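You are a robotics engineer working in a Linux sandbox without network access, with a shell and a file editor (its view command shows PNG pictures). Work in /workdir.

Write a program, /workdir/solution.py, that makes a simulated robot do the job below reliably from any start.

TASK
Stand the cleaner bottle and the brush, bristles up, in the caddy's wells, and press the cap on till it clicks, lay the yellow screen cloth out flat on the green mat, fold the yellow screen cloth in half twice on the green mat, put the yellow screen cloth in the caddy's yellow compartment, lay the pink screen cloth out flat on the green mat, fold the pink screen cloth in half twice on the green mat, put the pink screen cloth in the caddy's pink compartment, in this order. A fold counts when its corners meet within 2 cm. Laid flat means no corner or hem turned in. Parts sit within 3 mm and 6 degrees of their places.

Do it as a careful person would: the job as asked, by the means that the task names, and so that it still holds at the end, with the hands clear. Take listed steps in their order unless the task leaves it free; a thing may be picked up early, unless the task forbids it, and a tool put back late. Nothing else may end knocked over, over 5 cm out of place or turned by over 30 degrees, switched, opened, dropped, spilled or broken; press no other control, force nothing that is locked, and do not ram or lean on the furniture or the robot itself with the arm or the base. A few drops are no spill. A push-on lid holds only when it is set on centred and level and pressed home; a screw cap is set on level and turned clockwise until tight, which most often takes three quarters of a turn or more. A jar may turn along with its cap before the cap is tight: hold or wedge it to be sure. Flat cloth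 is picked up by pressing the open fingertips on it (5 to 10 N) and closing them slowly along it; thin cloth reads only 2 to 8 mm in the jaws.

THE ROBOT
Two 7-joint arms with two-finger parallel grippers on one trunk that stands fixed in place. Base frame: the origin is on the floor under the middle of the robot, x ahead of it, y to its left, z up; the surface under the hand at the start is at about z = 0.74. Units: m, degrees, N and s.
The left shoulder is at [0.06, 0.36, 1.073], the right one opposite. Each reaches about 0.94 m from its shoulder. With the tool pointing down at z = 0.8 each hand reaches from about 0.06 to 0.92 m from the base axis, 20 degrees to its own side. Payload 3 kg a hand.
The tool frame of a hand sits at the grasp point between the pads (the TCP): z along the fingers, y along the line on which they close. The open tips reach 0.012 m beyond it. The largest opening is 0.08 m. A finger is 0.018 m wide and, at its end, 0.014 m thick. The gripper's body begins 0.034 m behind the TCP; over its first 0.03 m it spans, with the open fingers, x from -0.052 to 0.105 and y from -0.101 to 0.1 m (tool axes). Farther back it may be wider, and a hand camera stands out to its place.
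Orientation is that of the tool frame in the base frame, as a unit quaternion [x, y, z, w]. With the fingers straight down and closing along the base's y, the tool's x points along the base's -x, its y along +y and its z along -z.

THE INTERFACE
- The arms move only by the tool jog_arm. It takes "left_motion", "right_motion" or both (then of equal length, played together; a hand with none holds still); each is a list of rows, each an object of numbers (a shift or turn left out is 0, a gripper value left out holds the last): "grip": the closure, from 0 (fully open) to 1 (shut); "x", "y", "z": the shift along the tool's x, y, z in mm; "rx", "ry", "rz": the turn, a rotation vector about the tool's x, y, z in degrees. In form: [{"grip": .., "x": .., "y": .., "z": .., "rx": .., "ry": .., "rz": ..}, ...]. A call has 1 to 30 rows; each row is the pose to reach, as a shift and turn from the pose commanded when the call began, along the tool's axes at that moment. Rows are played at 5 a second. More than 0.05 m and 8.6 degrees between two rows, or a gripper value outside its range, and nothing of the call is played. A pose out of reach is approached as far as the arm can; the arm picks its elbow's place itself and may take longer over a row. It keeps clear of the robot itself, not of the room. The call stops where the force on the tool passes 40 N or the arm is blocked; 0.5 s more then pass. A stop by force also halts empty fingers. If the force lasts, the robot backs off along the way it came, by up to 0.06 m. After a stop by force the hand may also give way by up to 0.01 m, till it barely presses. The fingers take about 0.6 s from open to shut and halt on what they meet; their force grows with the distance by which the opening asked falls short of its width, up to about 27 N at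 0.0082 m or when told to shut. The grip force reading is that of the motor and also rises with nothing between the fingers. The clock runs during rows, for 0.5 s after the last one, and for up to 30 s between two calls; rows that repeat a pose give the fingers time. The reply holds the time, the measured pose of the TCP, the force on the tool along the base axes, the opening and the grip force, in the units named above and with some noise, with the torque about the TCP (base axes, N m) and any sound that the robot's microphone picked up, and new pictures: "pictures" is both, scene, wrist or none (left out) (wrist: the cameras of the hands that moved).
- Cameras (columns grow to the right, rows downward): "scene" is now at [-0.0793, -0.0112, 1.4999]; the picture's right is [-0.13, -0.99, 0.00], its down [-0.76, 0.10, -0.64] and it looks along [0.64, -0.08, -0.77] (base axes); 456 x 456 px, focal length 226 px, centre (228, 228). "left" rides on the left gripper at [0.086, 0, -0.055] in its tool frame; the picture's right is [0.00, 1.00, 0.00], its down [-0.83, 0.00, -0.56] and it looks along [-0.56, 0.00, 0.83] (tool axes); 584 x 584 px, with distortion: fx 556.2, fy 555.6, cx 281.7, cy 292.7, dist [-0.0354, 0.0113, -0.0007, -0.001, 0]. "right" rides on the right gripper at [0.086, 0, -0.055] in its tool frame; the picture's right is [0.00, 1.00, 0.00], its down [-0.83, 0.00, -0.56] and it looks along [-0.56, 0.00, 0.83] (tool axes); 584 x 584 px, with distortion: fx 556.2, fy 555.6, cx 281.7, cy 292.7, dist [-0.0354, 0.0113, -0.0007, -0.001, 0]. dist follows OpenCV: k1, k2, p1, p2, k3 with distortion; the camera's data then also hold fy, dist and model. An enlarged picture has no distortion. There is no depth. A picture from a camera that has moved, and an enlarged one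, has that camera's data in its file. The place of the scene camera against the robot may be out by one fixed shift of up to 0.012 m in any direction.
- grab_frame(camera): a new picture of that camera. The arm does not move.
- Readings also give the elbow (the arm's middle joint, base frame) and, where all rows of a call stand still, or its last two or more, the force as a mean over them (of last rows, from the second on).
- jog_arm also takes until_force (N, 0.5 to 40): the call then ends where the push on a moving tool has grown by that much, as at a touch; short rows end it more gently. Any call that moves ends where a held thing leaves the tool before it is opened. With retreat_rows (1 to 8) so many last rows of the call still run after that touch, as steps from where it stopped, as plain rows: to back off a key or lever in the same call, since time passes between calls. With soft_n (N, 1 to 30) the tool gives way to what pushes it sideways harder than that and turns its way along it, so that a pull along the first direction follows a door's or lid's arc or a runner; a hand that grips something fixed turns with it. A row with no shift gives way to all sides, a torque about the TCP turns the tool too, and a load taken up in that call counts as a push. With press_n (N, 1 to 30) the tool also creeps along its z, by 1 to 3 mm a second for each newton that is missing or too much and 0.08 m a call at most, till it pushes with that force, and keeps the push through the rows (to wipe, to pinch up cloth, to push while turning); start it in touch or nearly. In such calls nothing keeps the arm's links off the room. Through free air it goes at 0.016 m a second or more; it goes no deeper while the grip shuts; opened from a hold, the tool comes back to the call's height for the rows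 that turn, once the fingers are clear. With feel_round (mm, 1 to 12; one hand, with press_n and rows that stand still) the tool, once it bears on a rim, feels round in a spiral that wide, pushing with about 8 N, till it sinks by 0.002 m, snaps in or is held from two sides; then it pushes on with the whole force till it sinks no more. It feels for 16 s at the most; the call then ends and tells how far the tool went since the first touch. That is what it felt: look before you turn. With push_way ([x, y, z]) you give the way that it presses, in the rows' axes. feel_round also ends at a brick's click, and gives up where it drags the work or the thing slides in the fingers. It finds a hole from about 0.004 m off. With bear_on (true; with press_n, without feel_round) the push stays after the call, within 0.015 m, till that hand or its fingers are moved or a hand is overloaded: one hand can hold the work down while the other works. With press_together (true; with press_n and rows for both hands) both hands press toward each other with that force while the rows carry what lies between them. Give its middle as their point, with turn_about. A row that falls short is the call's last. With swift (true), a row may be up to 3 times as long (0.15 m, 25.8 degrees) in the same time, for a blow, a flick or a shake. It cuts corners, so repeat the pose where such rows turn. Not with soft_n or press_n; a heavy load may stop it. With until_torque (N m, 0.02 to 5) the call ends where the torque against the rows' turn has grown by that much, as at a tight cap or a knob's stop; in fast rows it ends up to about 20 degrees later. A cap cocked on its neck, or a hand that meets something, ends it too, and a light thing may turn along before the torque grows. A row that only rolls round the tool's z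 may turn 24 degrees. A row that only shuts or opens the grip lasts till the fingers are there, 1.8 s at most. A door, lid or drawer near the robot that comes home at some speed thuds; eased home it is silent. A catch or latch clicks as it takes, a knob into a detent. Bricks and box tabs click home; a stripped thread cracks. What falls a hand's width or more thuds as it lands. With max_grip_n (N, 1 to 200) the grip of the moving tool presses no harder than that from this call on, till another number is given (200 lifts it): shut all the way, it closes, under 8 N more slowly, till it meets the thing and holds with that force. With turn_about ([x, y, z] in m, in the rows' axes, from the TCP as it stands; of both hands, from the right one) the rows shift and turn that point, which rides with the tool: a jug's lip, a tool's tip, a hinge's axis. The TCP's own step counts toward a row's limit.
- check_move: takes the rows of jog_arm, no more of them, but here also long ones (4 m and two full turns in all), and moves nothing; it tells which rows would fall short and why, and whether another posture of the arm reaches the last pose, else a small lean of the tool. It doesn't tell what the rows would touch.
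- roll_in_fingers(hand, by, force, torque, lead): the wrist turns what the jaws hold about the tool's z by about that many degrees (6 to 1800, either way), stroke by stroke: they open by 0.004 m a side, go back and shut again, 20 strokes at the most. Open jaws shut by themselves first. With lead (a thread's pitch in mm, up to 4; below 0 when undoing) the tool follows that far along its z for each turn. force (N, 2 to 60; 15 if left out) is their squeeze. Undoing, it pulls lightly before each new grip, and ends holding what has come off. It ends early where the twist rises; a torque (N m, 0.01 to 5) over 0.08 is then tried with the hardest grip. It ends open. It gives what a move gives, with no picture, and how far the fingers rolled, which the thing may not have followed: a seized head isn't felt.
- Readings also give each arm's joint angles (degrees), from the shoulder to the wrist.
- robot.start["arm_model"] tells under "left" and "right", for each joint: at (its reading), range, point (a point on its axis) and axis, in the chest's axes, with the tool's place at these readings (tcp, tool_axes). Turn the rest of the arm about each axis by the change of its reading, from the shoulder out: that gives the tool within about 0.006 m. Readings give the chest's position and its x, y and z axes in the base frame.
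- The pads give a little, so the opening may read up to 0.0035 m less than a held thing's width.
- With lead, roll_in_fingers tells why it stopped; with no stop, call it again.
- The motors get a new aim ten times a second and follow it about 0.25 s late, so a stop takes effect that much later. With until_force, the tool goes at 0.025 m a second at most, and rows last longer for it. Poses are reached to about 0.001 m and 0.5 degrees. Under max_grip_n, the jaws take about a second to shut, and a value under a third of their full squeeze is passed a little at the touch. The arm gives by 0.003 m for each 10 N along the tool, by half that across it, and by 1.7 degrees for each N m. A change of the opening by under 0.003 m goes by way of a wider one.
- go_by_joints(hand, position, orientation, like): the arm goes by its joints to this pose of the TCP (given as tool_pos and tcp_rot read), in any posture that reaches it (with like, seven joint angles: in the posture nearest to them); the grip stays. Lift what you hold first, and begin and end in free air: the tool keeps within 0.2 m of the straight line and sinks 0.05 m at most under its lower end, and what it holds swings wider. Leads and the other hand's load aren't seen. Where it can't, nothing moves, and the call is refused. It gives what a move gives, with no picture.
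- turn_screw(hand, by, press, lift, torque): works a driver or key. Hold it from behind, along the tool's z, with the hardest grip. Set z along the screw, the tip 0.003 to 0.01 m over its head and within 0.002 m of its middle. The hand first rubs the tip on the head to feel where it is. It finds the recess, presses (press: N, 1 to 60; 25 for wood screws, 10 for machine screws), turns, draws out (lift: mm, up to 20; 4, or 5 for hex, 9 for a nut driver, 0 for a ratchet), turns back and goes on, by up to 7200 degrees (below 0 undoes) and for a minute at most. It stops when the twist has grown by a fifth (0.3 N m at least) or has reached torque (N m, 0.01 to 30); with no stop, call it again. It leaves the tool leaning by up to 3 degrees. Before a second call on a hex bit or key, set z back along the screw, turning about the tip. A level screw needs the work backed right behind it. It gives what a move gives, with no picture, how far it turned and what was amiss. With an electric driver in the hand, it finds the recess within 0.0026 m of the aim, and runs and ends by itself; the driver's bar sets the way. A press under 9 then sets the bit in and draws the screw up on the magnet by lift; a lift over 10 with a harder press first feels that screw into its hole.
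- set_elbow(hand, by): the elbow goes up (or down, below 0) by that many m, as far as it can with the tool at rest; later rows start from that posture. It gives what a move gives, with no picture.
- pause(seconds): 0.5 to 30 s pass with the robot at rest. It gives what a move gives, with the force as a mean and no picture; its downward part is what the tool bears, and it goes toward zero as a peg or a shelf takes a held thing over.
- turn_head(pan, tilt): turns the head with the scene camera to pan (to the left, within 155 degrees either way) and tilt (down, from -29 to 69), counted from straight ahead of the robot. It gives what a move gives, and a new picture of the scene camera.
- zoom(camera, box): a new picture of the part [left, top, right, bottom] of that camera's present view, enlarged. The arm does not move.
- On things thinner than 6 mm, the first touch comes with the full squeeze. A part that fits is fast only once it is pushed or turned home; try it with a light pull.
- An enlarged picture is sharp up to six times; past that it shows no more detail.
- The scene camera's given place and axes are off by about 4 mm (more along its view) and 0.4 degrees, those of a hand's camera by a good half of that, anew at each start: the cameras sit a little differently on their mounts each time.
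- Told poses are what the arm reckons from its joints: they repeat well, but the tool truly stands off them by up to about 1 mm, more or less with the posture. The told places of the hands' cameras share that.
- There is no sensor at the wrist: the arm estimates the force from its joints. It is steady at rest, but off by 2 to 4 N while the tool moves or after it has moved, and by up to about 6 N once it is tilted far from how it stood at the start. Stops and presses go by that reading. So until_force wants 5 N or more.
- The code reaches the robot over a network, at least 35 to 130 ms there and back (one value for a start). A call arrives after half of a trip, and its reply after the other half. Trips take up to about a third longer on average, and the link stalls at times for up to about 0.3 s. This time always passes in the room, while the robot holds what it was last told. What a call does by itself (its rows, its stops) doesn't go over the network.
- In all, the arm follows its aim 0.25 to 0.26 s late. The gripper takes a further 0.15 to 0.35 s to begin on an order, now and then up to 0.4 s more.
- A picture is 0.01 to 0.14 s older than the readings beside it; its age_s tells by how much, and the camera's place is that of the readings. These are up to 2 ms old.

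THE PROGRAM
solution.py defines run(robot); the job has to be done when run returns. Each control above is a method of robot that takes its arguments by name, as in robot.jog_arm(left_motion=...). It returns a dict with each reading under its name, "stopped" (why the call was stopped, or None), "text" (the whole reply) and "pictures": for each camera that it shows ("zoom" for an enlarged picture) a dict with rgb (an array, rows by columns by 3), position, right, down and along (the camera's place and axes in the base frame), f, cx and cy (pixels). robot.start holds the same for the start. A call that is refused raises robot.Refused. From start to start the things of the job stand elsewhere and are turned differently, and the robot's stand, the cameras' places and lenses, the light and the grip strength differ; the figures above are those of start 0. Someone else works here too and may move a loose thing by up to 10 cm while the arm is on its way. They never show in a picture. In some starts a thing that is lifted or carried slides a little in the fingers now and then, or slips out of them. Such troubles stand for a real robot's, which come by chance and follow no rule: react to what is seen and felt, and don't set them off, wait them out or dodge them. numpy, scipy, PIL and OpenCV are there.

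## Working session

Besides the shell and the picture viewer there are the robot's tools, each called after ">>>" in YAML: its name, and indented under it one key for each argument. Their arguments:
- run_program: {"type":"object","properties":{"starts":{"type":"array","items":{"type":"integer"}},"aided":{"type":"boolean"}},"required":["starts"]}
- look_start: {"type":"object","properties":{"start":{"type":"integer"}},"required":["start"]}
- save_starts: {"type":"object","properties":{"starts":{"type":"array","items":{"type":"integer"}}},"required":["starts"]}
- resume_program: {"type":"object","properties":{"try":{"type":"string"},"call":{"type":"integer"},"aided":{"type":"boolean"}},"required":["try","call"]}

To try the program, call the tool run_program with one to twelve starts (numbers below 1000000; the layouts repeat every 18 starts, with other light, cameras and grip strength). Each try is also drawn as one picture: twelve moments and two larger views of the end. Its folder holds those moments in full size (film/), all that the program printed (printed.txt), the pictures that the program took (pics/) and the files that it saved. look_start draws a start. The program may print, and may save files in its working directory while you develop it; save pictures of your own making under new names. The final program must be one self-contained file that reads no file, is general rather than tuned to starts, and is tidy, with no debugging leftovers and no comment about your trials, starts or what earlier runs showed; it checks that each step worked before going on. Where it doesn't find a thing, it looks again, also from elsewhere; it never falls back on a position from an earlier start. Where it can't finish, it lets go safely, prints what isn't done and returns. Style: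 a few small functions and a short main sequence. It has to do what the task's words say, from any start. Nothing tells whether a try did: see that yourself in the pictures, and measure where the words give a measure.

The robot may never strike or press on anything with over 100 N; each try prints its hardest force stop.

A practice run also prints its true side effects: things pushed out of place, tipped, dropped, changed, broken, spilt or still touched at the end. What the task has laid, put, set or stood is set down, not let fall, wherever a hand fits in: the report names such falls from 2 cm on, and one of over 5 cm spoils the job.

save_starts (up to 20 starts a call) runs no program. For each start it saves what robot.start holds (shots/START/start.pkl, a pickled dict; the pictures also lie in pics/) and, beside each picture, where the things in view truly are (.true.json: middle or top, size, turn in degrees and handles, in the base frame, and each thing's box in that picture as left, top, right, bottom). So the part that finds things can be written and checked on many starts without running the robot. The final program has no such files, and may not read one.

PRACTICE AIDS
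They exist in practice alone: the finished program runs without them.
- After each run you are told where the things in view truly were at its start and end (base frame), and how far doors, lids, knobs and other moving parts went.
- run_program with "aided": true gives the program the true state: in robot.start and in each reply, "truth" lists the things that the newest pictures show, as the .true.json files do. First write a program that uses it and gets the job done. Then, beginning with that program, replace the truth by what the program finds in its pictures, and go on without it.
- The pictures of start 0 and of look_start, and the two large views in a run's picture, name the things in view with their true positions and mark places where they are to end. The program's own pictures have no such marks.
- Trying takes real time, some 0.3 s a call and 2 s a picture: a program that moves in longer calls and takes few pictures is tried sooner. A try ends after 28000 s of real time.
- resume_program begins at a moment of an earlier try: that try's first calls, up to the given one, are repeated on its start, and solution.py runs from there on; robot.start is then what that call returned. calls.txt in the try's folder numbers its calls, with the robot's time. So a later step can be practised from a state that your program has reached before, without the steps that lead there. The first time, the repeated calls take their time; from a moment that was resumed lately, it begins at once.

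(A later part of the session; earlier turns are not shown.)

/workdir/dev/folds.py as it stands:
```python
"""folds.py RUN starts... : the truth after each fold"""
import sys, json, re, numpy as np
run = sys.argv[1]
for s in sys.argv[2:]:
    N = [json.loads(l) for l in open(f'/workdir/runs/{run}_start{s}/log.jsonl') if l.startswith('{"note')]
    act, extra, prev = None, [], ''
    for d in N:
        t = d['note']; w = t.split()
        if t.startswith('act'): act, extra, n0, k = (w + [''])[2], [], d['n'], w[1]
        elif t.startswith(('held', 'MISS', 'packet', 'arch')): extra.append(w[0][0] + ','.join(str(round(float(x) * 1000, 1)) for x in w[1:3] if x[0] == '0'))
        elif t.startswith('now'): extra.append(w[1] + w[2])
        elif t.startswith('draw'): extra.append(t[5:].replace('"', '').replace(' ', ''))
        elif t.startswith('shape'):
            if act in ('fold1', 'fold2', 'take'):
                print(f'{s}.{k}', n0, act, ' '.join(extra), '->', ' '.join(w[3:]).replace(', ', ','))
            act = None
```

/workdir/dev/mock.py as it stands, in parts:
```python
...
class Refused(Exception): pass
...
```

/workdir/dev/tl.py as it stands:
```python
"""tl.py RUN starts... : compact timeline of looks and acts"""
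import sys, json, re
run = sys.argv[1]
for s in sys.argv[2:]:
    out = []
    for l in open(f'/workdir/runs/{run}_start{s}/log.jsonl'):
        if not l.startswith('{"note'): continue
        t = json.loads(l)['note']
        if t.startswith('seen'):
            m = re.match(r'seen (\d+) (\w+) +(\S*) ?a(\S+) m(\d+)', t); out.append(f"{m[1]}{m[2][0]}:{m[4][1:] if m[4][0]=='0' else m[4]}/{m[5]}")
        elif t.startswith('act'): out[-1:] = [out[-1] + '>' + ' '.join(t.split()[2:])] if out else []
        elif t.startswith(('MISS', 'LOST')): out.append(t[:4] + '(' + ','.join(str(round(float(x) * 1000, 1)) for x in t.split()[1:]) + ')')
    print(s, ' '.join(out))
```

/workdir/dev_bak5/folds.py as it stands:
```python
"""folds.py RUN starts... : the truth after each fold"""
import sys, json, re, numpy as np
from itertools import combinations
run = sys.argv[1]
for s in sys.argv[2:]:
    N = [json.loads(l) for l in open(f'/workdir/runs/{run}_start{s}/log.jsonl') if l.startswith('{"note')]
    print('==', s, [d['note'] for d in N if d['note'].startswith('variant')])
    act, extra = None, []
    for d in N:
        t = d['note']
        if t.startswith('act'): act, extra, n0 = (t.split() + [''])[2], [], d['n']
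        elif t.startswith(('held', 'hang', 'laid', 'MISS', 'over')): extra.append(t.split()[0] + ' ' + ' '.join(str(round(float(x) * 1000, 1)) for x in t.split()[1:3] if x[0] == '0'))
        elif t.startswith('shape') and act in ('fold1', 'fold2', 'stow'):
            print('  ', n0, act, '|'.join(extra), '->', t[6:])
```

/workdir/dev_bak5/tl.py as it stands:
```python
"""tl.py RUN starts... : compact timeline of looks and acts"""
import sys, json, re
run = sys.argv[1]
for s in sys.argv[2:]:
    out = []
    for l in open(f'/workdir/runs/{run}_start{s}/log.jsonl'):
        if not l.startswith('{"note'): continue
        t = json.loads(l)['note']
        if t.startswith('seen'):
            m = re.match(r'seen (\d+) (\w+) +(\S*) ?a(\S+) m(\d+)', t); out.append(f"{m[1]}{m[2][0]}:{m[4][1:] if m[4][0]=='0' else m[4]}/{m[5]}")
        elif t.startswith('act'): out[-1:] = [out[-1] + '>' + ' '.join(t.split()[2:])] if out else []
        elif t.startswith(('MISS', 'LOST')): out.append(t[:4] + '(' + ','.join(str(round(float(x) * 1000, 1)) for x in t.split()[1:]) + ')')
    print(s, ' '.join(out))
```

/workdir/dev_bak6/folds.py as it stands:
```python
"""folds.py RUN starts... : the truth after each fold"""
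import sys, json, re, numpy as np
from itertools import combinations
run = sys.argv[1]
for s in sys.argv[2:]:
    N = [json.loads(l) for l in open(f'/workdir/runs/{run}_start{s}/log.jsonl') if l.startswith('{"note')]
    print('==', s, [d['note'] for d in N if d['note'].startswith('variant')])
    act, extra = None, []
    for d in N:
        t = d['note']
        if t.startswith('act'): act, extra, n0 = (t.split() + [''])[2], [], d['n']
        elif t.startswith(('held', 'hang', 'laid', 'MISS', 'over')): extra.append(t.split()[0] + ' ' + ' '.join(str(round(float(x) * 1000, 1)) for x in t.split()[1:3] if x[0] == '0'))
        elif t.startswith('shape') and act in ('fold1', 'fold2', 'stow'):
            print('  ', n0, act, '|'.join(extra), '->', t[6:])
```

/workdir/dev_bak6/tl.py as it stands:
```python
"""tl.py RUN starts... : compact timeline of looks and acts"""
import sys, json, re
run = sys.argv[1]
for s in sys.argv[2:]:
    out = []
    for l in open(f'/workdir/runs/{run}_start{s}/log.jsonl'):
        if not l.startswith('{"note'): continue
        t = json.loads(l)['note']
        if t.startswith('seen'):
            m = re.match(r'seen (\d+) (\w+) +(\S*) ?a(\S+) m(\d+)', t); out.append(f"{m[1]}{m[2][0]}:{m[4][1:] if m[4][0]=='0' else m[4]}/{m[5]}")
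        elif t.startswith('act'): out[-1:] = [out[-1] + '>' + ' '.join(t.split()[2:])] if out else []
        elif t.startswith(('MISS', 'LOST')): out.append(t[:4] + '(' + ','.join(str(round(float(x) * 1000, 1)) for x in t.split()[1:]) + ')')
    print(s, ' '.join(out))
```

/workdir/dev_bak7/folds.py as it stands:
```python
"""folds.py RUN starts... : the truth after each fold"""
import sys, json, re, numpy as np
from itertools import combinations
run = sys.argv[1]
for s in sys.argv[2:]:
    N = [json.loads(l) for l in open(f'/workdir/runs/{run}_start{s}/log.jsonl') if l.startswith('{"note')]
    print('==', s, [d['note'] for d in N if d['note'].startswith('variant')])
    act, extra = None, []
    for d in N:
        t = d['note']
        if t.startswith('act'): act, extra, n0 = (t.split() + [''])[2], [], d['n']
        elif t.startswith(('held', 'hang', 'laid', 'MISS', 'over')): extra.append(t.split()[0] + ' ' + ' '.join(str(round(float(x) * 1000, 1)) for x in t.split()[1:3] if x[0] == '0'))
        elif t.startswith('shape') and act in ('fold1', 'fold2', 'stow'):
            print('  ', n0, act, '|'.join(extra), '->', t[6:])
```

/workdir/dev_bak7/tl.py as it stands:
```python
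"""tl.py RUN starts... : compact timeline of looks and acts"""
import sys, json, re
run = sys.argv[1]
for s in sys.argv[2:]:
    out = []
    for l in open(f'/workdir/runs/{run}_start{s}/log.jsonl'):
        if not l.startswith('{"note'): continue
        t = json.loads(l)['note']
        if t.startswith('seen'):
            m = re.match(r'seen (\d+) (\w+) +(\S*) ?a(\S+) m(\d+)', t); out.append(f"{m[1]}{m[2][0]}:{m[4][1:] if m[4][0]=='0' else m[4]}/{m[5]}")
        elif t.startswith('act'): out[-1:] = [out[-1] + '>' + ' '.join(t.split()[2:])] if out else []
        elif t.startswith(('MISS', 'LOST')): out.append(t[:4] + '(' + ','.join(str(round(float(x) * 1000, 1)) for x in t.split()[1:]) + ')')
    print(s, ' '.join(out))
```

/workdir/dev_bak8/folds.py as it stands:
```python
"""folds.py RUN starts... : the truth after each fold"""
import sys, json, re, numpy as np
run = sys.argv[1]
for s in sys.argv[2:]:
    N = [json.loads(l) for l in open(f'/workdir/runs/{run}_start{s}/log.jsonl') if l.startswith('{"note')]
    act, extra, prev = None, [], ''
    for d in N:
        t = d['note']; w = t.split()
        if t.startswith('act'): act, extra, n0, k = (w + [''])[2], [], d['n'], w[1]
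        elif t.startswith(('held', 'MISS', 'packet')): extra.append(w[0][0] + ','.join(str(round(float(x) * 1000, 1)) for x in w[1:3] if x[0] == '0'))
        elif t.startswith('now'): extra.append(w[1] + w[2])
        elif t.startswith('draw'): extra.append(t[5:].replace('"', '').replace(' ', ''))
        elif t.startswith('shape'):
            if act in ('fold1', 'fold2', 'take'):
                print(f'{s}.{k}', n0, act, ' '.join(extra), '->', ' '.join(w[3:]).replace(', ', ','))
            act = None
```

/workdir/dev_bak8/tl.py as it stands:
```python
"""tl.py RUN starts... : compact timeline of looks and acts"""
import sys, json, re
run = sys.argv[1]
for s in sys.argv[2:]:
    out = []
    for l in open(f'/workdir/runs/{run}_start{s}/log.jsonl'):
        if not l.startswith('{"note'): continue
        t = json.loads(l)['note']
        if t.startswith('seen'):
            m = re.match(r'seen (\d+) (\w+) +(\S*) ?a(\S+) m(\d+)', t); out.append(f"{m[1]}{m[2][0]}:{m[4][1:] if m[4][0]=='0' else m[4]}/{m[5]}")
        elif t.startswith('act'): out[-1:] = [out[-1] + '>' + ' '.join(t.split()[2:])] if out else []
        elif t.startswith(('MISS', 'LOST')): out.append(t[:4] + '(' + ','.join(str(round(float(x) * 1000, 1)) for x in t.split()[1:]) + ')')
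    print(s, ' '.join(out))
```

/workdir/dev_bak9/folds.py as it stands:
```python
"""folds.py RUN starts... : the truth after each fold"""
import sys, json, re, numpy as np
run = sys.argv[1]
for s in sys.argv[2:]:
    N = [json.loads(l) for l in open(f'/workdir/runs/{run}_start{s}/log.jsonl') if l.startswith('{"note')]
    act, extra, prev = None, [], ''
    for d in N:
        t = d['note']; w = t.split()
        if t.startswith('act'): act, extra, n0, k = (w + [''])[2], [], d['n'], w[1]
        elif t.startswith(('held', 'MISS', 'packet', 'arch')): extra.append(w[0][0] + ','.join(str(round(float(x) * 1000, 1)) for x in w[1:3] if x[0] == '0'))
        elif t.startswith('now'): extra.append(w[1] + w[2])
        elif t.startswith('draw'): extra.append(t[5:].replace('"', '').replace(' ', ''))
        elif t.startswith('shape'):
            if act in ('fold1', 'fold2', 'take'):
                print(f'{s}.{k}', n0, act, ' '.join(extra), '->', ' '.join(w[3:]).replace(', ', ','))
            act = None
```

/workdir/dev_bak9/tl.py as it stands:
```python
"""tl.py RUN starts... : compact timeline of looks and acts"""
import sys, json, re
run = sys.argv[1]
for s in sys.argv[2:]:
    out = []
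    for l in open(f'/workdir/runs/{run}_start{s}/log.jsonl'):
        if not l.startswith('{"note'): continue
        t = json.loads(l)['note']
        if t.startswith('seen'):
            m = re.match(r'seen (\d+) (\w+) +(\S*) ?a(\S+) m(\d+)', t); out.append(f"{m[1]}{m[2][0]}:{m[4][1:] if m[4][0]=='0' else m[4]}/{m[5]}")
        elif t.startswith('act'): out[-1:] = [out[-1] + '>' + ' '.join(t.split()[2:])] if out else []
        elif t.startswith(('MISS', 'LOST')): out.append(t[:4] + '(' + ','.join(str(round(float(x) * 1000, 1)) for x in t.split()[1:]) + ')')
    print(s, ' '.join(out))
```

>>> run_program:
  starts: [96,97,98,99,100,101,102,103,104,105,106,107]
  aided: true

```text
start 96: the program ran to its end; ended at 700 s after 275 calls; force stops 0; side effects: none; picture: runs/075_start96/film.png
truly, at the start (base frame, m): cleaning caddy middle [0.636, -0.284, 0.758], turned -89.0 degrees; screen cleaner bottle middle [0.586, -0.285, 0.803], turned -89.0 degrees; dusting brush middle [0.685, -0.224, 0.791], turned -89.0 degrees; bottle cap middle [0.49, -0.222, 0.76], turned 91.0 degrees; yellow screen cloth middle [0.539, 0.308, 0.758], its own corners [[0.479, 0.238, 0.741], [0.527, 0.314, 0.741], [0.584, 0.408, 0.741], [0.621, 0.335, 0.753]], 21% lying open; green mat top [0.657, -0.125, 0.74], turned -90.0 degrees; caddy's yellow compartment top [0.538, -0.259, 0.744], turned -89.0 degrees; pink screen cloth middle [0.82, 0.344, 0.759], its own corners [[0.737, 0.296, 0.775], [0.736, 0.402, 0.741], [0.779, 0.455, 0.768], [0.886, 0.268, 0.752]], 30% lying open; caddy's pink compartment top [0.732, -0.256, 0.744], turned -89.0 degrees; orange t-shirt middle [0.62, -0.597, 0.793], its own corners (two of the hem, then the upper outer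 ends) [[0.741, -0.576, 0.795], [0.737, -0.641, 0.79], [0.65, -0.668, 0.791], [0.655, -0.525, 0.793]], the middle of its top edge [0.746, -0.597, 0.789], 28% lying open; folded orange t-shirt middle [0.63, -0.603, 0.771], turned -89.0 degrees
truly, at the end (base frame, m): cleaning caddy middle [0.638, -0.284, 0.758], turned -89.0 degrees; screen cleaner bottle middle [0.56, -0.384, 0.803], turned -91.0 degrees; dusting brush middle [0.669, -0.382, 0.791], turned -29.0 degrees; bottle cap middle [0.56, -0.384, 0.853], turned 28.0 degrees; yellow screen cloth middle [0.535, -0.254, 0.748], its own corners [[0.6, -0.331, 0.751], [0.602, -0.319, 0.745], [0.609, -0.317, 0.746], [0.613, -0.315, 0.747]], 27% lying open; green mat top [0.657, -0.125, 0.74], turned -90.0 degrees; caddy's yellow compartment top [0.54, -0.259, 0.744], turned -89.0 degrees; pink screen cloth middle [0.733, -0.255, 0.748], its own corners [[0.794, -0.327, 0.745], [0.805, -0.32, 0.745], [0.805, -0.322, 0.747], [0.799, -0.317, 0.749]], 27% lying open; caddy's pink compartment top [0.734, -0.256, 0.744], turned -89.0 degrees; orange t-shirt middle [0.62, -0.597, 0.793], its own corners (two of the hem, then the upper outer ends) [[0.741, -0.576, 0.795], [0.737, -0.641, 0.79], [0.65, -0.668, 0.791], [0.655, -0.525, 0.793]], the middle of its top edge [0.746, -0.597, 0.789], 28% lying open

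start 97: the program ran to its end; ended at 758 s after 294 calls; force stops 3, the hardest at 40 N; side effects: kit yellow on the floor; picture: runs/075_start97/film.png
truly, at the start (base frame, m): cleaning caddy middle [0.521, -0.233, 0.758], turned -89.0 degrees; screen cleaner bottle middle [0.471, -0.234, 0.803], turned -89.0 degrees; dusting brush middle [0.57, -0.172, 0.791], turned -89.0 degrees; bottle cap middle [0.375, -0.17, 0.76], turned 91.0 degrees; yellow screen cloth middle [0.388, 0.358, 0.758], its own corners [[0.328, 0.289, 0.741], [0.377, 0.364, 0.741], [0.434, 0.458, 0.741], [0.471, 0.385, 0.753]], 21% lying open; green mat top [0.507, -0.075, 0.74], turned -90.0 degrees; caddy's yellow compartment top [0.424, -0.207, 0.744], turned -89.0 degrees; pink screen cloth middle [0.702, 0.387, 0.757], its own corners [[0.633, 0.277, 0.742], [0.615, 0.44, 0.741], [0.643, 0.466, 0.742], [0.766, 0.389, 0.741]], 38% lying open; caddy's pink compartment top [0.618, -0.204, 0.744], turned -89.0 degrees
truly, at the end (base frame, m): cleaning caddy middle [0.522, -0.233, 0.758], turned -89.0 degrees; screen cleaner bottle middle [0.444, -0.331, 0.803], turned -90.0 degrees; yellow screen cloth middle [0.174, 0.232, 0.024], its own corners [[0.136, 0.074, 0.047], [0.037, 0.284, 0.001], [0.221, 0.346, 0.001], [0.2, 0.183, 0.016]], 44% lying open; green mat top [0.507, -0.075, 0.74], turned -90.0 degrees; caddy's yellow compartment top [0.425, -0.208, 0.744], turned -89.0 degrees; pink screen cloth middle [0.681, 0.45, 0.759], its own corners [[0.66, 0.395, 0.761], [0.624, 0.463, 0.741], [0.659, 0.465, 0.741], [0.594, 0.427, 0.764]], 19% lying open; caddy's pink compartment top [0.619, -0.204, 0.744], turned -89.0 degrees
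Stopped: row 1 steps farther than a row can; nothing moved. Not done: folding the yellow cloth and putting it away; folding the pink cloth and putting it away

start 98: the program ran to its end; ended at 633 s after 258 calls; force stops 5, the hardest at 40 N; side effects: none; picture: runs/075_start98/film.png
truly, at the start (base frame, m): cleaning caddy middle [0.7, -0.334, 0.758], turned -85.0 degrees; screen cleaner bottle middle [0.651, -0.339, 0.803], turned -85.0 degrees; dusting brush middle [0.745, -0.27, 0.791], turned -85.0 degrees; bottle cap middle [0.55, -0.282, 0.76], turned 95.0 degrees; yellow screen cloth middle [0.538, 0.258, 0.758], its own corners [[0.478, 0.189, 0.741], [0.527, 0.264, 0.741], [0.584, 0.358, 0.741], [0.621, 0.285, 0.753]], 21% lying open; green mat top [0.657, -0.175, 0.74], turned -90.0 degrees; caddy's yellow compartment top [0.602, -0.316, 0.744], turned -85.0 degrees; pink screen cloth middle [0.775, 0.254, 0.761], its own corners [[0.684, 0.205, 0.741], [0.72, 0.313, 0.742], [0.732, 0.354, 0.769], [0.849, 0.178, 0.767]], 27% lying open; caddy's pink compartment top [0.795, -0.299, 0.744], turned -85.0 degrees; orange t-shirt middle [0.621, -0.646, 0.793], its own corners (two of the hem, then the upper outer ends) [[0.741, -0.626, 0.795], [0.737, -0.691, 0.79], [0.65, -0.717, 0.791], [0.655, -0.575, 0.793]], the middle of its top edge [0.746, -0.647, 0.789], 28% lying open; folded orange t-shirt middle [0.63, -0.653, 0.771], turned -89.0 degrees; folded orange t-shirt middle [0.639, -0.648, 0.75], turned -91.0 degrees
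truly, at the end (base frame, m): cleaning caddy middle [0.697, -0.334, 0.758], turned -85.0 degrees; screen cleaner bottle middle [0.626, -0.438, 0.803], turned -85.0 degrees; dusting brush middle [0.735, -0.428, 0.791], turned -23.0 degrees; bottle cap middle [0.626, -0.438, 0.853], turned 35.0 degrees; yellow screen cloth middle [0.599, -0.311, 0.749], its own corners [[0.668, -0.378, 0.75], [0.682, -0.368, 0.747], [0.678, -0.37, 0.746], [0.671, -0.365, 0.745]], 27% lying open; green mat top [0.657, -0.175, 0.74], turned -90.0 degrees; caddy's yellow compartment top [0.598, -0.315, 0.744], turned -85.0 degrees; pink screen cloth middle [0.789, -0.295, 0.748], its own corners [[0.869, -0.353, 0.747], [0.863, -0.353, 0.745], [0.863, -0.358, 0.751], [0.871, -0.351, 0.747]], 27% lying open; caddy's pink compartment top [0.791, -0.298, 0.744], turned -85.0 degrees

start 99: the program ran to its end; ended at 753 s after 303 calls; force stops 3, the hardest at 40 N; side effects: none; picture: runs/075_start99/film.png
truly, at the start (base frame, m): cleaning caddy middle [0.605, -0.295, 0.758], turned -93.0 degrees; screen cleaner bottle middle [0.555, -0.293, 0.803], turned -93.0 degrees; dusting brush middle [0.658, -0.238, 0.791], turned -93.0 degrees; bottle cap middle [0.464, -0.224, 0.76], turned 87.0 degrees; yellow screen cloth middle [0.488, 0.308, 0.758], its own corners [[0.428, 0.239, 0.741], [0.477, 0.314, 0.741], [0.534, 0.408, 0.741], [0.571, 0.335, 0.753]], 21% lying open; green mat top [0.607, -0.125, 0.74], turned -90.0 degrees; caddy's yellow compartment top [0.51, -0.264, 0.744], turned -93.0 degrees; pink screen cloth middle [0.725, 0.304, 0.761], its own corners [[0.634, 0.255, 0.741], [0.67, 0.363, 0.742], [0.682, 0.404, 0.769], [0.798, 0.228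, 0.767]], 27% lying open; caddy's pink compartment top [0.704, -0.273, 0.744], turned -93.0 degrees; orange t-shirt middle [0.571, -0.596, 0.793], its own corners (two of the hem, then the upper outer ends) [[0.691, -0.576, 0.795], [0.687, -0.641, 0.79], [0.6, -0.667, 0.791], [0.605, -0.525, 0.793]], the middle of its top edge [0.696, -0.597, 0.789], 28% lying open
truly, at the end (base frame, m): cleaning caddy middle [0.605, -0.295, 0.758], turned -93.0 degrees; screen cleaner bottle middle [0.521, -0.388, 0.803], turned -94.0 degrees; dusting brush middle [0.631, -0.394, 0.791], turned -42.0 degrees; bottle cap middle [0.521, -0.388, 0.853], turned 147.0 degrees; yellow screen cloth middle [0.511, -0.256, 0.748], its own corners [[0.572, -0.33, 0.745], [0.579, -0.325, 0.745], [0.58, -0.328, 0.747], [0.579, -0.323, 0.749]], 27% lying open; green mat top [0.607, -0.125, 0.74], turned -90.0 degrees; caddy's yellow compartment top [0.51, -0.264, 0.744], turned -93.0 degrees; pink screen cloth middle [0.704, -0.271, 0.748], its own corners [[0.766, -0.345, 0.745], [0.772, -0.337, 0.745], [0.775, -0.339, 0.751], [0.768, -0.339, 0.755]], 28% lying open; caddy's pink compartment top [0.704, -0.273, 0.744], turned -93.0 degrees; orange t-shirt middle [0.571, -0.596, 0.793], its own corners (two of the hem, then the upper outer ends) [[0.691, -0.576, 0.795], [0.687, -0.641, 0.79], [0.6, -0.667, 0.791], [0.605, -0.525, 0.793]], the middle of its top edge [0.696, -0.597, 0.789], 28% lying open

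start 100: the program ran to its end; ended at 627 s after 253 calls; force stops 3, the hardest at 40 N; side effects: none; picture: runs/075_start100/film.png
truly, at the start (base frame, m): cleaning caddy middle [0.677, -0.184, 0.758], turned -82.0 degrees; screen cleaner bottle middle [0.628, -0.191, 0.803], turned -82.0 degrees; dusting brush middle [0.718, -0.117, 0.791], turned -82.0 degrees; bottle cap middle [0.525, -0.139, 0.76], turned 98.0 degrees; yellow screen cloth middle [0.489, 0.408, 0.758], its own corners [[0.429, 0.338, 0.741], [0.477, 0.414, 0.741], [0.534, 0.508, 0.741], [0.571, 0.435, 0.753]], 21% lying open; green mat top [0.607, -0.025, 0.74], turned -90.0 degrees; caddy's yellow compartment top [0.577, -0.17, 0.744], turned -82.0 degrees; pink screen cloth middle [0.768, 0.424, 0.757], its own corners [[0.678, 0.367, 0.749], [0.713, 0.499, 0.741], [0.738, 0.548, 0.743], [0.868, 0.391, 0.741]], 37% lying open; caddy's pink compartment top [0.77, -0.144, 0.744], turned -82.0 degrees
truly, at the end (base frame, m): cleaning caddy middle [0.677, -0.184, 0.758], turned -82.0 degrees; screen cleaner bottle middle [0.611, -0.291, 0.803], turned -81.0 degrees; dusting brush middle [0.72, -0.277, 0.791], turned -22.0 degrees; bottle cap middle [0.611, -0.291, 0.853], turned 148.0 degrees; yellow screen cloth middle [0.58, -0.168, 0.748], its own corners [[0.661, -0.223, 0.747], [0.665, -0.222, 0.748], [0.655, -0.224, 0.75], [0.654, -0.224, 0.745]], 27% lying open; green mat top [0.607, -0.025, 0.74], turned -90.0 degrees; caddy's yellow compartment top [0.577, -0.171, 0.744], turned -82.0 degrees; pink screen cloth middle [0.767, -0.145, 0.748], its own corners [[0.849, -0.202, 0.746], [0.843, -0.2, 0.749], [0.841, -0.207, 0.745], [0.848, -0.198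, 0.745]], 27% lying open; caddy's pink compartment top [0.77, -0.144, 0.744], turned -82.0 degrees

start 101: the program ran to its end; ended at 648 s after 267 calls; force stops 6, the hardest at 40 N; side effects: none; picture: runs/075_start101/film.png
truly, at the start (base frame, m): cleaning caddy middle [0.591, -0.298, 0.758], turned -91.0 degrees; screen cleaner bottle middle [0.541, -0.297, 0.803], turned -91.0 degrees; dusting brush middle [0.642, -0.238, 0.791], turned -91.0 degrees; bottle cap middle [0.447, -0.231, 0.76], turned 89.0 degrees; yellow screen cloth middle [0.489, 0.308, 0.758], its own corners [[0.429, 0.238, 0.741], [0.477, 0.314, 0.741], [0.534, 0.408, 0.741], [0.571, 0.335, 0.753]], 21% lying open; green mat top [0.607, -0.125, 0.74], turned -90.0 degrees; caddy's yellow compartment top [0.494, -0.269, 0.744], turned -91.0 degrees; pink screen cloth middle [0.78, 0.311, 0.757], its own corners [[0.734, 0.241, 0.776], [0.727, 0.383, 0.741], [0.774, 0.438, 0.769], [0.853, 0.268, 0.741]], 31% lying open; caddy's pink compartment top [0.688, -0.272, 0.744], turned -91.0 degrees; orange t-shirt middle [0.57, -0.597, 0.793], its own corners (two of the hem, then the upper outer ends) [[0.691, -0.576, 0.795], [0.687, -0.641, 0.79], [0.6, -0.668, 0.791], [0.605, -0.525, 0.793]], the middle of its top edge [0.696, -0.597, 0.789], 28% lying open
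truly, at the end (base frame, m): cleaning caddy middle [0.59, -0.298, 0.758], turned -91.0 degrees; screen cleaner bottle middle [0.509, -0.394, 0.803], turned -94.0 degrees; dusting brush middle [0.619, -0.396, 0.791], turned -41.0 degrees; bottle cap middle [0.509, -0.394, 0.853], turned 149.0 degrees; yellow screen cloth middle [0.493, -0.267, 0.748], its own corners [[0.555, -0.343, 0.745], [0.563, -0.337, 0.745], [0.562, -0.335, 0.747], [0.56, -0.331, 0.749]], 26% lying open; green mat top [0.607, -0.125, 0.74], turned -90.0 degrees; caddy's yellow compartment top [0.494, -0.269, 0.744], turned -91.0 degrees; pink screen cloth middle [0.687, -0.272, 0.748], its own corners [[0.751, -0.344, 0.745], [0.76, -0.338, 0.751], [0.756, -0.342, 0.752], [0.754, -0.338, 0.755]], 26% lying open; caddy's pink compartment top [0.688, -0.272, 0.744], turned -91.0 degrees; orange t-shirt middle [0.57, -0.597, 0.793], its own corners (two of the hem, then the upper outer ends) [[0.691, -0.576, 0.795], [0.687, -0.641, 0.79], [0.6, -0.668, 0.791], [0.605, -0.525, 0.793]], the middle of its top edge [0.696, -0.597, 0.789], 28% lying open

start 102: the program ran to its end; ended at 772 s after 301 calls; force stops 13, the hardest at 40 N; side effects: none; picture: runs/075_start102/film.png
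truly, at the start (base frame, m): cleaning caddy middle [0.635, -0.235, 0.758], turned -90.0 degrees; screen cleaner bottle middle [0.585, -0.235, 0.803], turned -90.0 degrees; dusting brush middle [0.685, -0.175, 0.791], turned -90.0 degrees; bottle cap middle [0.49, -0.17, 0.76], turned 90.0 degrees; yellow screen cloth middle [0.538, 0.408, 0.758], its own corners [[0.478, 0.339, 0.741], [0.527, 0.414, 0.741], [0.584, 0.508, 0.741], [0.621, 0.435, 0.753]], 21% lying open; green mat top [0.657, -0.025, 0.74], turned -90.0 degrees; caddy's yellow compartment top [0.538, -0.208, 0.744], turned -90.0 degrees; pink screen cloth middle [0.775, 0.404, 0.761], its own corners [[0.684, 0.355, 0.741], [0.719, 0.463, 0.742], [0.732, 0.504, 0.769], [0.848, 0.328, 0.767]], 27% lying open; caddy's pink compartment top [0.732, -0.208, 0.744], turned -90.0 degrees; orange t-shirt middle [0.621, -0.496, 0.793], its own corners (two of the hem, then the upper outer ends) [[0.741, -0.476, 0.795], [0.737, -0.541, 0.79], [0.65, -0.567, 0.791], [0.655, -0.425, 0.793]], the middle of its top edge [0.746, -0.497, 0.789], 28% lying open; folded orange t-shirt middle [0.63, -0.503, 0.771], turned -89.0 degrees; folded orange t-shirt middle [0.639, -0.498, 0.75], turned -91.0 degrees
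truly, at the end (base frame, m): cleaning caddy middle [0.635, -0.235, 0.758], turned -90.0 degrees; screen cleaner bottle middle [0.555, -0.332, 0.803], turned -90.0 degrees; dusting brush middle [0.665, -0.332, 0.791], turned -40.0 degrees; bottle cap middle [0.555, -0.332, 0.853], turned 151.0 degrees; yellow screen cloth middle [0.535, -0.2, 0.75], its own corners [[0.605, -0.271, 0.752], [0.603, -0.254, 0.745], [0.608, -0.267, 0.746], [0.611, -0.266, 0.751]], 25% lying open; green mat top [0.657, -0.025, 0.74], turned -90.0 degrees; caddy's yellow compartment top [0.538, -0.208, 0.744], turned -90.0 degrees; pink screen cloth middle [0.557, 0.174, 0.755], its own corners [[0.494, 0.013, 0.749], [0.589, 0.161, 0.746], [0.544, 0.311, 0.741], [0.583, 0.205, 0.741]], 40% lying open; caddy's pink compartment top [0.732, -0.208, 0.744], turned -90.0 degrees; orange t-shirt middle [0.621, -0.496, 0.793], its own corners (two of the hem, then the upper outer ends) [[0.741, -0.476, 0.795], [0.737, -0.541, 0.79], [0.65, -0.567, 0.791], [0.655, -0.425, 0.793]], the middle of its top edge [0.746, -0.497, 0.789], 28% lying open; folded orange t-shirt middle [0.63, -0.503, 0.771], turned -89.0 degrees; folded orange t-shirt middle [0.639, -0.498, 0.75], turned -91.0 degrees
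Stopped: time cap. Not done: folding the pink cloth and putting it away

start 103: the program ran to its end; ended at 773 s after 320 calls; force stops 0; side effects: none; picture: runs/075_start103/film.png
truly, at the start (base frame, m): cleaning caddy middle [0.727, -0.235, 0.758], turned -80.0 degrees; screen cleaner bottle middle [0.678, -0.243, 0.803], turned -80.0 degrees; dusting brush middle [0.766, -0.168, 0.791], turned -80.0 degrees; bottle cap middle [0.573, -0.195, 0.76], turned 100.0 degrees; yellow screen cloth middle [0.588, 0.358, 0.758], its own corners [[0.528, 0.289, 0.741], [0.577, 0.364, 0.741], [0.634, 0.458, 0.741], [0.671, 0.385, 0.753]], 21% lying open; green mat top [0.707, -0.075, 0.74], turned -90.0 degrees; caddy's yellow compartment top [0.627, -0.225, 0.744], turned -80.0 degrees; pink screen cloth middle [0.825, 0.354, 0.761], its own corners [[0.734, 0.305, 0.741], [0.769, 0.413, 0.742], [0.782, 0.454, 0.769], [0.898, 0.278, 0.767]], 27% lying open; caddy's pink compartment top [0.818, -0.192, 0.744], turned -80.0 degrees; orange t-shirt middle [0.671, -0.546, 0.793], its own corners (two of the hem, then the upper outer ends) [[0.791, -0.526, 0.795], [0.787, -0.591, 0.79], [0.7, -0.617, 0.791], [0.705, -0.475, 0.793]], the middle of its top edge [0.796, -0.547, 0.789], 28% lying open; folded orange t-shirt middle [0.68, -0.553, 0.771], turned -89.0 degrees
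truly, at the end (base frame, m): cleaning caddy middle [0.727, -0.235, 0.758], turned -80.0 degrees; screen cleaner bottle middle [0.665, -0.344, 0.803], turned -80.0 degrees; dusting brush middle [0.772, -0.326, 0.791], turned -21.0 degrees; yellow screen cloth middle [0.623, -0.222, 0.751], its own corners [[0.698, -0.282, 0.749], [0.698, -0.267, 0.745], [0.706, -0.274, 0.747], [0.711, -0.267, 0.749]], 26% lying open; green mat top [0.707, -0.075, 0.74], turned -90.0 degrees; caddy's yellow compartment top [0.627, -0.225, 0.744], turned -80.0 degrees; pink screen cloth middle [0.571, 0.185, 0.756], its own corners [[0.637, 0.241, 0.744], [0.547, 0.062, 0.741], [0.573, 0.076, 0.741], [0.628, 0.26, 0.741]], 28% lying open; caddy's pink compartment top [0.818, -0.192, 0.744], turned -80.0 degrees; orange t-shirt middle [0.671, -0.546, 0.793], its own corners (two of the hem, then the upper outer ends) [[0.791, -0.526, 0.795], [0.787, -0.591, 0.79], [0.7, -0.617, 0.791], [0.705, -0.475, 0.793]], the middle of its top edge [0.796, -0.547, 0.789], 28% lying open; folded orange t-shirt middle [0.68, -0.553, 0.771], turned -89.0 degrees; folded orange t-shirt middle [0.689, -0.548, 0.75], turned -91.0 degrees
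Stopped: time cap. Not done: folding the pink cloth and putting it away

start 104: the program ran to its end; ended at 738 s after 296 calls; force stops 5, the hardest at 40 N; side effects: none; picture: runs/075_start104/film.png
truly, at the start (base frame, m): cleaning caddy middle [0.577, -0.256, 0.758], turned -88.0 degrees; screen cleaner bottle middle [0.527, -0.257, 0.803], turned -88.0 degrees; dusting brush middle [0.625, -0.194, 0.791], turned -88.0 degrees; bottle cap middle [0.43, -0.195, 0.76], turned 92.0 degrees; yellow screen cloth middle [0.438, 0.358, 0.758], its own corners [[0.378, 0.289, 0.741], [0.427, 0.364, 0.741], [0.484, 0.458, 0.741], [0.521, 0.385, 0.753]], 21% lying open; green mat top [0.557, -0.075, 0.74], turned -90.0 degrees; caddy's yellow compartment top [0.479, -0.232, 0.744], turned -88.0 degrees; pink screen cloth middle [0.759, 0.355, 0.758], its own corners [[0.66, 0.337, 0.769], [0.723, 0.44, 0.741], [0.754, 0.485, 0.754], [0.854, 0.242, 0.741]], 36% lying open; caddy's pink compartment top [0.673, -0.225, 0.744], turned -88.0 degrees
truly, at the end (base frame, m): cleaning caddy middle [0.577, -0.256, 0.758], turned -88.0 degrees; screen cleaner bottle middle [0.5, -0.356, 0.803], turned -74.0 degrees; dusting brush middle [0.61, -0.352, 0.791], turned -28.0 degrees; bottle cap middle [0.5, -0.356, 0.853], turned 32.0 degrees; yellow screen cloth middle [0.474, -0.228, 0.748], its own corners [[0.542, -0.297, 0.745], [0.548, -0.292, 0.745], [0.545, -0.295, 0.747], [0.544, -0.292, 0.751]], 26% lying open; green mat top [0.557, -0.075, 0.74], turned -90.0 degrees; caddy's yellow compartment top [0.479, -0.232, 0.744], turned -88.0 degrees; pink screen cloth middle [0.671, -0.219, 0.748], its own corners [[0.748, -0.279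, 0.75], [0.748, -0.28, 0.745], [0.739, -0.291, 0.745], [0.74, -0.281, 0.751]], 27% lying open; caddy's pink compartment top [0.673, -0.225, 0.744], turned -88.0 degrees; orange t-shirt middle [0.521, -0.546, 0.793], its own corners (two of the hem, then the upper outer ends) [[0.641, -0.526, 0.795], [0.637, -0.591, 0.79], [0.55, -0.617, 0.791], [0.555, -0.475, 0.793]], the middle of its top edge [0.646, -0.547, 0.789], 28% lying open

start 105: the program ran to its end; ended at 762 s after 292 calls; force stops 7, the hardest at 40 N; side effects: none; picture: runs/075_start105/film.png
truly, at the start (base frame, m): cleaning caddy middle [0.693, -0.237, 0.758], turned -76.0 degrees; screen cleaner bottle middle [0.645, -0.249, 0.803], turned -76.0 degrees; dusting brush middle [0.727, -0.166, 0.791], turned -76.0 degrees; bottle cap middle [0.537, -0.21, 0.76], turned 104.0 degrees; yellow screen cloth middle [0.538, 0.358, 0.758], its own corners [[0.478, 0.289, 0.741], [0.527, 0.364, 0.741], [0.584, 0.458, 0.741], [0.621, 0.385, 0.753]], 21% lying open; green mat top [0.657, -0.075, 0.74], turned -90.0 degrees; caddy's yellow compartment top [0.593, -0.235, 0.744], turned -76.0 degrees; pink screen cloth middle [0.813, 0.392, 0.758], its own corners [[0.737, 0.334, 0.775], [0.748, 0.464, 0.741], [0.778, 0.507, 0.743], [0.87, 0.329, 0.765]], 31% lying open; caddy's pink compartment top [0.781, -0.187, 0.744], turned -76.0 degrees
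truly, at the end (base frame, m): cleaning caddy middle [0.693, -0.237, 0.758], turned -76.0 degrees; screen cleaner bottle middle [0.641, -0.351, 0.803], turned -76.0 degrees; dusting brush middle [0.747, -0.323, 0.791], turned -6.0 degrees; bottle cap middle [0.641, -0.351, 0.853], turned 34.0 degrees; yellow screen cloth middle [0.592, -0.23, 0.748], its own corners [[0.679, -0.276, 0.748], [0.676, -0.271, 0.75], [0.672, -0.288, 0.745], [0.678, -0.282, 0.746]], 27% lying open; green mat top [0.657, -0.075, 0.74], turned -90.0 degrees; caddy's yellow compartment top [0.593, -0.235, 0.744], turned -76.0 degrees; pink screen cloth middle [0.677, 0.099, 0.748], its own corners [[0.545, 0.18, 0.742], [0.711, -0.022, 0.748], [0.744, -0.011, 0.775], [0.742, 0.268, 0.747]], 53% lying open; caddy's pink compartment top [0.781, -0.187, 0.744], turned -76.0 degrees
Stopped: time cap. Not done: folding the pink cloth and putting it away

start 106: the program ran to its end; ended at 762 s after 290 calls; force stops 3, the hardest at 40 N; side effects: none; picture: runs/075_start106/film.png
truly, at the start (base frame, m): cleaning caddy middle [0.58, -0.187, 0.758], turned -83.0 degrees; screen cleaner bottle middle [0.53, -0.192, 0.803], turned -83.0 degrees; dusting brush middle [0.622, -0.121, 0.791], turned -83.0 degrees; bottle cap middle [0.428, -0.139, 0.76], turned 97.0 degrees; yellow screen cloth middle [0.488, 0.408, 0.758], its own corners [[0.428, 0.339, 0.741], [0.477, 0.414, 0.741], [0.534, 0.508, 0.741], [0.571, 0.435, 0.753]], 21% lying open; green mat top [0.607, -0.025, 0.74], turned -90.0 degrees; caddy's yellow compartment top [0.48, -0.171, 0.744], turned -83.0 degrees; pink screen cloth middle [0.767, 0.415, 0.76], its own corners [[0.702, 0.361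, 0.782], [0.691, 0.469, 0.761], [0.714, 0.518, 0.741], [0.83, 0.346, 0.758]], 27% lying open; caddy's pink compartment top [0.673, -0.148, 0.744], turned -83.0 degrees
truly, at the end (base frame, m): cleaning caddy middle [0.58, -0.187, 0.758], turned -83.0 degrees; screen cleaner bottle middle [0.512, -0.293, 0.803], turned -83.0 degrees; bottle cap middle [0.512, -0.293, 0.853], turned 147.0 degrees; yellow screen cloth middle [0.48, -0.169, 0.751], its own corners [[0.563, -0.223, 0.746], [0.553, -0.215, 0.745], [0.555, -0.233, 0.749], [0.566, -0.221, 0.747]], 27% lying open; green mat top [0.607, -0.025, 0.74], turned -90.0 degrees; caddy's yellow compartment top [0.48, -0.171, 0.744], turned -83.0 degrees; pink screen cloth middle [0.527, 0.167, 0.744], its own corners [[0.518, 0.352, 0.741], [0.708, 0.126, 0.741], [0.501, -0.024, 0.741], [0.357, 0.236, 0.742]], 80% lying open; caddy's pink compartment top [0.673, -0.148, 0.744], turned -83.0 degrees
Stopped: time cap. Not done: folding the pink cloth and putting it away

start 107: the program ran to its end; ended at 773 s after 314 calls; force stops 1, the hardest at 40 N; side effects: none; picture: runs/075_start107/film.png
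truly, at the start (base frame, m): cleaning caddy middle [0.58, -0.352, 0.758], turned -83.0 degrees; screen cleaner bottle middle [0.53, -0.358, 0.803], turned -83.0 degrees; dusting brush middle [0.623, -0.287, 0.791], turned -83.0 degrees; bottle cap middle [0.429, -0.304, 0.76], turned 97.0 degrees; yellow screen cloth middle [0.439, 0.258, 0.758], its own corners [[0.379, 0.188, 0.741], [0.427, 0.264, 0.741], [0.484, 0.358, 0.741], [0.521, 0.285, 0.753]], 21% lying open; green mat top [0.557, -0.175, 0.74], turned -90.0 degrees; caddy's yellow compartment top [0.481, -0.336, 0.744], turned -83.0 degrees; pink screen cloth middle [0.723, 0.239, 0.758], its own corners [[0.637, 0.207, 0.777], [0.686, 0.326, 0.741], [0.74, 0.366, 0.744], [0.777, 0.154, 0.741]], 32% lying open; caddy's pink compartment top [0.673, -0.314, 0.744], turned -83.0 degrees
truly, at the end (base frame, m): cleaning caddy middle [0.58, -0.352, 0.758], turned -83.0 degrees; screen cleaner bottle middle [0.511, -0.458, 0.803], turned -84.0 degrees; dusting brush middle [0.621, -0.445, 0.791], turned -21.0 degrees; bottle cap middle [0.511, -0.458, 0.853], turned 146.0 degrees; yellow screen cloth middle [0.48, -0.331, 0.748], its own corners [[0.56, -0.388, 0.747], [0.558, -0.384, 0.746], [0.551, -0.396, 0.745], [0.557, -0.391, 0.752]], 27% lying open; green mat top [0.557, -0.175, 0.74], turned -90.0 degrees; caddy's yellow compartment top [0.481, -0.336, 0.744], turned -83.0 degrees; pink screen cloth middle [0.488, 0.053, 0.757], its own corners [[0.508, -0.063, 0.741], [0.525, 0.117, 0.75], [0.487, 0.165, 0.741], [0.493, -0.096, 0.744]], 32% lying open; caddy's pink compartment top [0.673, -0.314, 0.744], turned -83.0 degrees; orange t-shirt middle [0.52, -0.647, 0.793], its own corners (two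 of the hem, then the upper outer ends) [[0.641, -0.626, 0.795], [0.637, -0.691, 0.79], [0.55, -0.718, 0.791], [0.555, -0.575, 0.793]], the middle of its top edge [0.646, -0.647, 0.789], 28% lying open; folded orange t-shirt middle [0.53, -0.653, 0.771], turned -89.0 degrees; folded orange t-shirt middle [0.538, -0.648, 0.75], turned -91.0 degrees
Stopped: time cap. Not done: folding the pink cloth and putting it away
```

```bash
cd /workdir; python3 dev/folds.py 075 96 97 98 99 100 101 102 103 104 105 106 107 | sed 's/lift://;s/slot://;s/zip:/z/;s/rel2://;s/op2://' | cut -c1-210
```

```text
96.7 98 fold1 h2.6,2.6 hang298 set297 -> 0.52 [4,5,292,292,296,297] [150,295,150,299] 4
96.8 113 fold2 {0.03,0.012} h5.5,4.9 hang23 set11 -> 0.28 [3,5,7,7,9,9] [151,151,150,155] 3
96.9 130 take shut10 p4.8 -> 0.27 [5,7,12,14,17,21] [151,179,161,148] 20
96.19 225 fold1 h2.7,2.6 hang294 set297 -> 0.52 [3,5,290,292,295,297] [150,296,147,298] 7
96.20 240 fold2 {0.04,0.006} h4.7,4.6 hang14 set15 -> 0.27 [4,4,6,15,17,20] [160,151,145,149] 14
96.21 257 take shut19 p5.2 -> 0.27 [3,8,8,12,12,13] [152,169,180,169] 26
98.7 108 fold1 h2.6,2.6 hang298 set298 -> 0.54 [3,5,292,293,297,298] [149,299,149,298] 4
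98.8 123 fold2 {0.03,0.006} h5.5,4.9 hang23 set11 -> 0.27 [4,4,5,8,10,11] [152,150,149,153] 3
98.9 141 take shut12 p4.7 -> 0.27 [5,9,12,13,14,17] [151,167,156,168] 9
98.15 208 fold1 h2.6,2.6 hang295 set299 -> 0.53 [2,15,293,293,299,299] [149,297,147,299] 5
98.16 223 fold2 {0.04,0.012} h5.5,4.7 hang33 set9 -> 0.27 [3,5,6,7,9,10] [150,150,149,153] 3
98.17 240 take shut10 p4.4 -> 0.27 [3,6,8,8,9,11] [156,167,152,168] 6
99.11 140 fold1 h2.5,2.5 hang301 set301 -> 0.53 [6,6,289,295,295,301] [152,292,149,302] 9
99.12 155 fold2 {0.03,0.012} h5.3,3.9 hang26 set13 -> 0.26 [4,5,5,9,12,13] [151,151,148,153] 3
99.13 174 take shut13 p4.5 -> 0.27 [4,4,5,8,9,11] [167,154,167,149] 8
99.20 251 fold1 h2.5,2.5 hang299 set301 -> 0.53 [7,8,288,293,294,299] [146,298,149,301] 3
99.21 266 fold2 {0.04,0.012} h5.6,4.2 hang20 set14 -> 0.28 [6,6,9,9,13,14] [155,150,146,152] 6
99.22 285 take shut14 p4.5 -> 0.28 [7,8,10,11,12,12] [168,155,168,156] 7
100.6 88 fold1 h2.7,2.7 hang296 set299 -> 0.53 [4,5,293,295,297,299] [149,297,150,298] 5
100.7 103 fold2 {0.04,0.012} h5.1,4.2 hang33 set12 -> 0.27 [3,5,5,9,10,12] [152,151,146,152] 4
100.8 122 take shut12 p5.1 -> 0.27 [4,5,7,7,10,12] [156,167,150,167] 5
100.15 201 fold1 h2.7,2.7 hang296 set299 -> 0.52 [4,7,291,293,297,299] [148,296,149,297] 5
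100.16 216 fold2 {0.04,0.006} h6.5,4.4 hang15 set9 -> 0.27 [4,5,5,6,8,9] [150,151,146,150] 3
100.17 235 take shut9 p4.9 -> 0.27 [4,7,7,8,9,11] [157,167,156,167] 5
101.7 102 fold1 h2.7,2.7 hang297 set301 -> 0.52 [2,8,287,288,294,296] [150,301,149,297] 6
101.8 117 fold2 {0.04,0.012} M2.0 -> 0.52 [4,8,291,291,299,299] [149,288,145,302] 8
101.9 125 fold2 {0.04,0.006} M3.1 -> 0.52 [4,8,290,291,298,298] [149,289,146,301] 9
101.10 133 fold2 {0.04,0.006} h5.4,3.4 hang15 set11 -> 0.27 [2,3,4,9,9,11] [150,151,149,153] 5
101.11 150 take shut11 p4.8 -> 0.26 [3,5,8,10,11,14] [168,159,168,155] 15
101.17 215 fold1 h2.7,2.4 hang295 set298 -> 0.54 [4,6,293,295,296,298] [148,297,148,297] 5
101.18 230 fold2 {0.03,0.006} h6.1,4.4 hang20 set14 -> 0.28 [4,5,6,9,13,14] [154,150,148,151] 6
101.19 249 take shut16 p4.8 -> 0.26 [5,6,7,9,12,12] [168,159,168,157] 6
102.15 200 fold1 h2.7,2.7 hang300 set299 -> 0.53 [3,7,289,292,296,298] [150,300,148,300] 2
102.16 215 fold2 {0.03,0.012} h5.5,4.7 hang30 set10 -> 0.27 [3,4,5,6,8,10] [151,152,150,153] 3
102.17 234 take shut10 p5.1 -> 0.25 [6,8,8,14,16,18] [148,173,153,149] 10
103.12 142 fold1 h2.6,2.4 hang299 set299 -> 0.54 [3,6,293,295,298,300] [148,295,149,300] 6
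103.13 157 fold2 {0.03,0.012} h5.5,4.6 hang19 set12 -> 0.27 [2,3,5,8,11,13] [151,150,148,153] 4
103.14 176 take shut12 p4.8 -> 0.26 [9,11,11,14,16,20] [150,176,162,147] 15
104.5 91 fold1 h2.7,2.7 hang297 set299 -> 0.54 [2,4,294,296,298,299] [148,299,150,301] 3
104.6 109 fold2 {0.03,0.012} h5.4,4.3 hang22 set11 -> 0.27 [3,4,6,7,10,11] [154,151,148,154] 4
104.7 128 take shut12 p4.9 -> 0.26 [4,5,5,7,8,8] [153,155,154,154] 6
104.17 239 fold1 h2.7,2.7 hang291 set298 -> 0.53 [2,2,296,296,296,296] [149,295,149,297] 6
104.18 257 fold2 {0.04,0.006} h5.7,4.3 hang29 set12 -> 0.27 [2,5,6,9,12,13] [154,150,145,151] 7
104.19 278 take shut13 p4.9 -> 0.27 [5,8,10,12,14,16] [151,169,160,169] 9
105.5 79 fold1 h2.7,3.1 hang299 set298 -> 0.53 [2,2,296,297,297,298] [150,301,148,299] 3
105.6 96 fold2 {0.03,0.006} h5.5,4.7 hang11 set12 -> 0.28 [2,4,6,7,11,12] [155,152,149,152] 5
105.7 115 take shut12 p4.7 -> 0.27 [6,6,9,12,14,18] [150,167,159,167] 9
106.7 100 fold1 h2.5,2.7 hang300 set300 -> 0.53 [7,9,292,292,298,298] [152,294,148,297] 6
106.8 115 fold2 {0.04,0.006} h5.3,4.2 hang23 set11 -> 0.27 [4,4,5,8,10,10] [151,150,149,154] 3
106.9 134 take shut11 p4.6 -> 0.27 [4,13,13,14,16,19] [152,167,156,168] 9
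107.7 98 fold1 h2.4,2.4 hang301 set298 -> 0.52 [5,9,285,289,294,298] [148,297,147,299] 3
107.8 114 fold2 {0.03,0.012} M1.6 -> 0.52 [4,10,287,292,297,301] [146,288,145,303] 6
107.9 124 fold2 {0.03,0.006} M3.6,3.6 -> 0.52 [17,22,263,276,283,296] [148,295,146,299] 12
107.14 179 fold1 h2.4,2.4 hang297 set301 -> 0.53 [5,8,293,296,297,301] [148,297,148,303] 4
107.15 195 fold2 {0.03,0.012} h5.6,4.4 hang27 set12 -> 0.27 [4,5,7,7,11,12] [149,150,149,152] 2
107.16 214 take shut11 p4.4 -> 0.27 [5,7,9,10,12,14] [150,167,154,166] 10
```

```bash
cd /workdir
cp -r dev dev_bak10 2>/dev/null; python3 dev/tl.py 075 97 | cut -c1-700; python3 - <<'EOF'
import json
L=[json.loads(l) for l in open('/workdir/runs/075_start97/log.jsonl')]
for d in L:
    if 'reply' in d:
        for t in d['reply'].get('truth',[]):
            if t['name'].startswith('yellow s') and min(c[2] for c in t['own_corners'])<0.73: print(d['n'], t['own_corners'])
    elif d['note'].startswith(('LOST','MISS','REF','act')): print(d['n'], d['note'][:60], end=' | ')
EOF
```

```text
97 0p:.37/65>drag 1p:.19/42>aside 2y:.21/35>drag 3y:.25/22>drag MISS(0.0) 4y:.26/22>drag 5y:.38/94>drag 6y:.43/34>drag 7y:.36/52>drag 8y:.30/104>x0.1 9y:.38/38>drag 10y:.24/25>drag 11y:.21/53>drag 12y:.23/36>drag 13y:.25/45>drag 14y:.28/40>drag 15y:.33/70>drag 16y:.23/26>drag 17y:.20/28>drag 18y:.46/39>h0.3N 19y:.50/18>h0.6N 20y:.49/20>h0.5F 21y:.85/25>c1.4N 22y:.96/9>c2.2F 23y:.97/7>fold1
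34 act 0 drag | 43 act 1 aside | 44 act 2 drag | 54 act 3 drag | 58 MISS 0.0 | 62 act 4 drag | 72 act 5 drag | 83 act 6 drag | 94 act 7 drag | 104 act 8 x0.1 | 115 act 9 drag | 127 act 10 drag | 137 act 11 drag | 149 act 12 drag | 159 act 13 drag | 171 act 14 drag | 183 act 15 drag | 195 act 16 drag | 207 act 17 drag | 219 act 18 h0.3N | 235 act 19 h0.6N | 246 act 20 h0.5F | 257 act 21 c1.4N | 268 act 22 c2.2F | 281 act 23 fold1 | 289 [[0.239, 0.226, 0.627], [0.165, 0.289, 0.796], [0.216, 0.298, 0.784], [0.236, 0.247, 0.631]]
290 [[0.243, 0.25, 0.626], [0.159, 0.277, 0.793], [0.203, 0.284, 0.781], [0.235, 0.267, 0.631]]
291 [[0.136, 0.074, 0.047], [0.037, 0.284, 0.001], [0.221, 0.346, 0.001], [0.2, 0.183, 0.017]]
292 [[0.136, 0.074, 0.047], [0.037, 0.284, 0.001], [0.221, 0.346, 0.001], [0.2, 0.183, 0.016]]
293 [[0.136, 0.074, 0.047], [0.037, 0.284, 0.001], [0.221, 0.346, 0.001], [0.2, 0.183, 0.016]]
```

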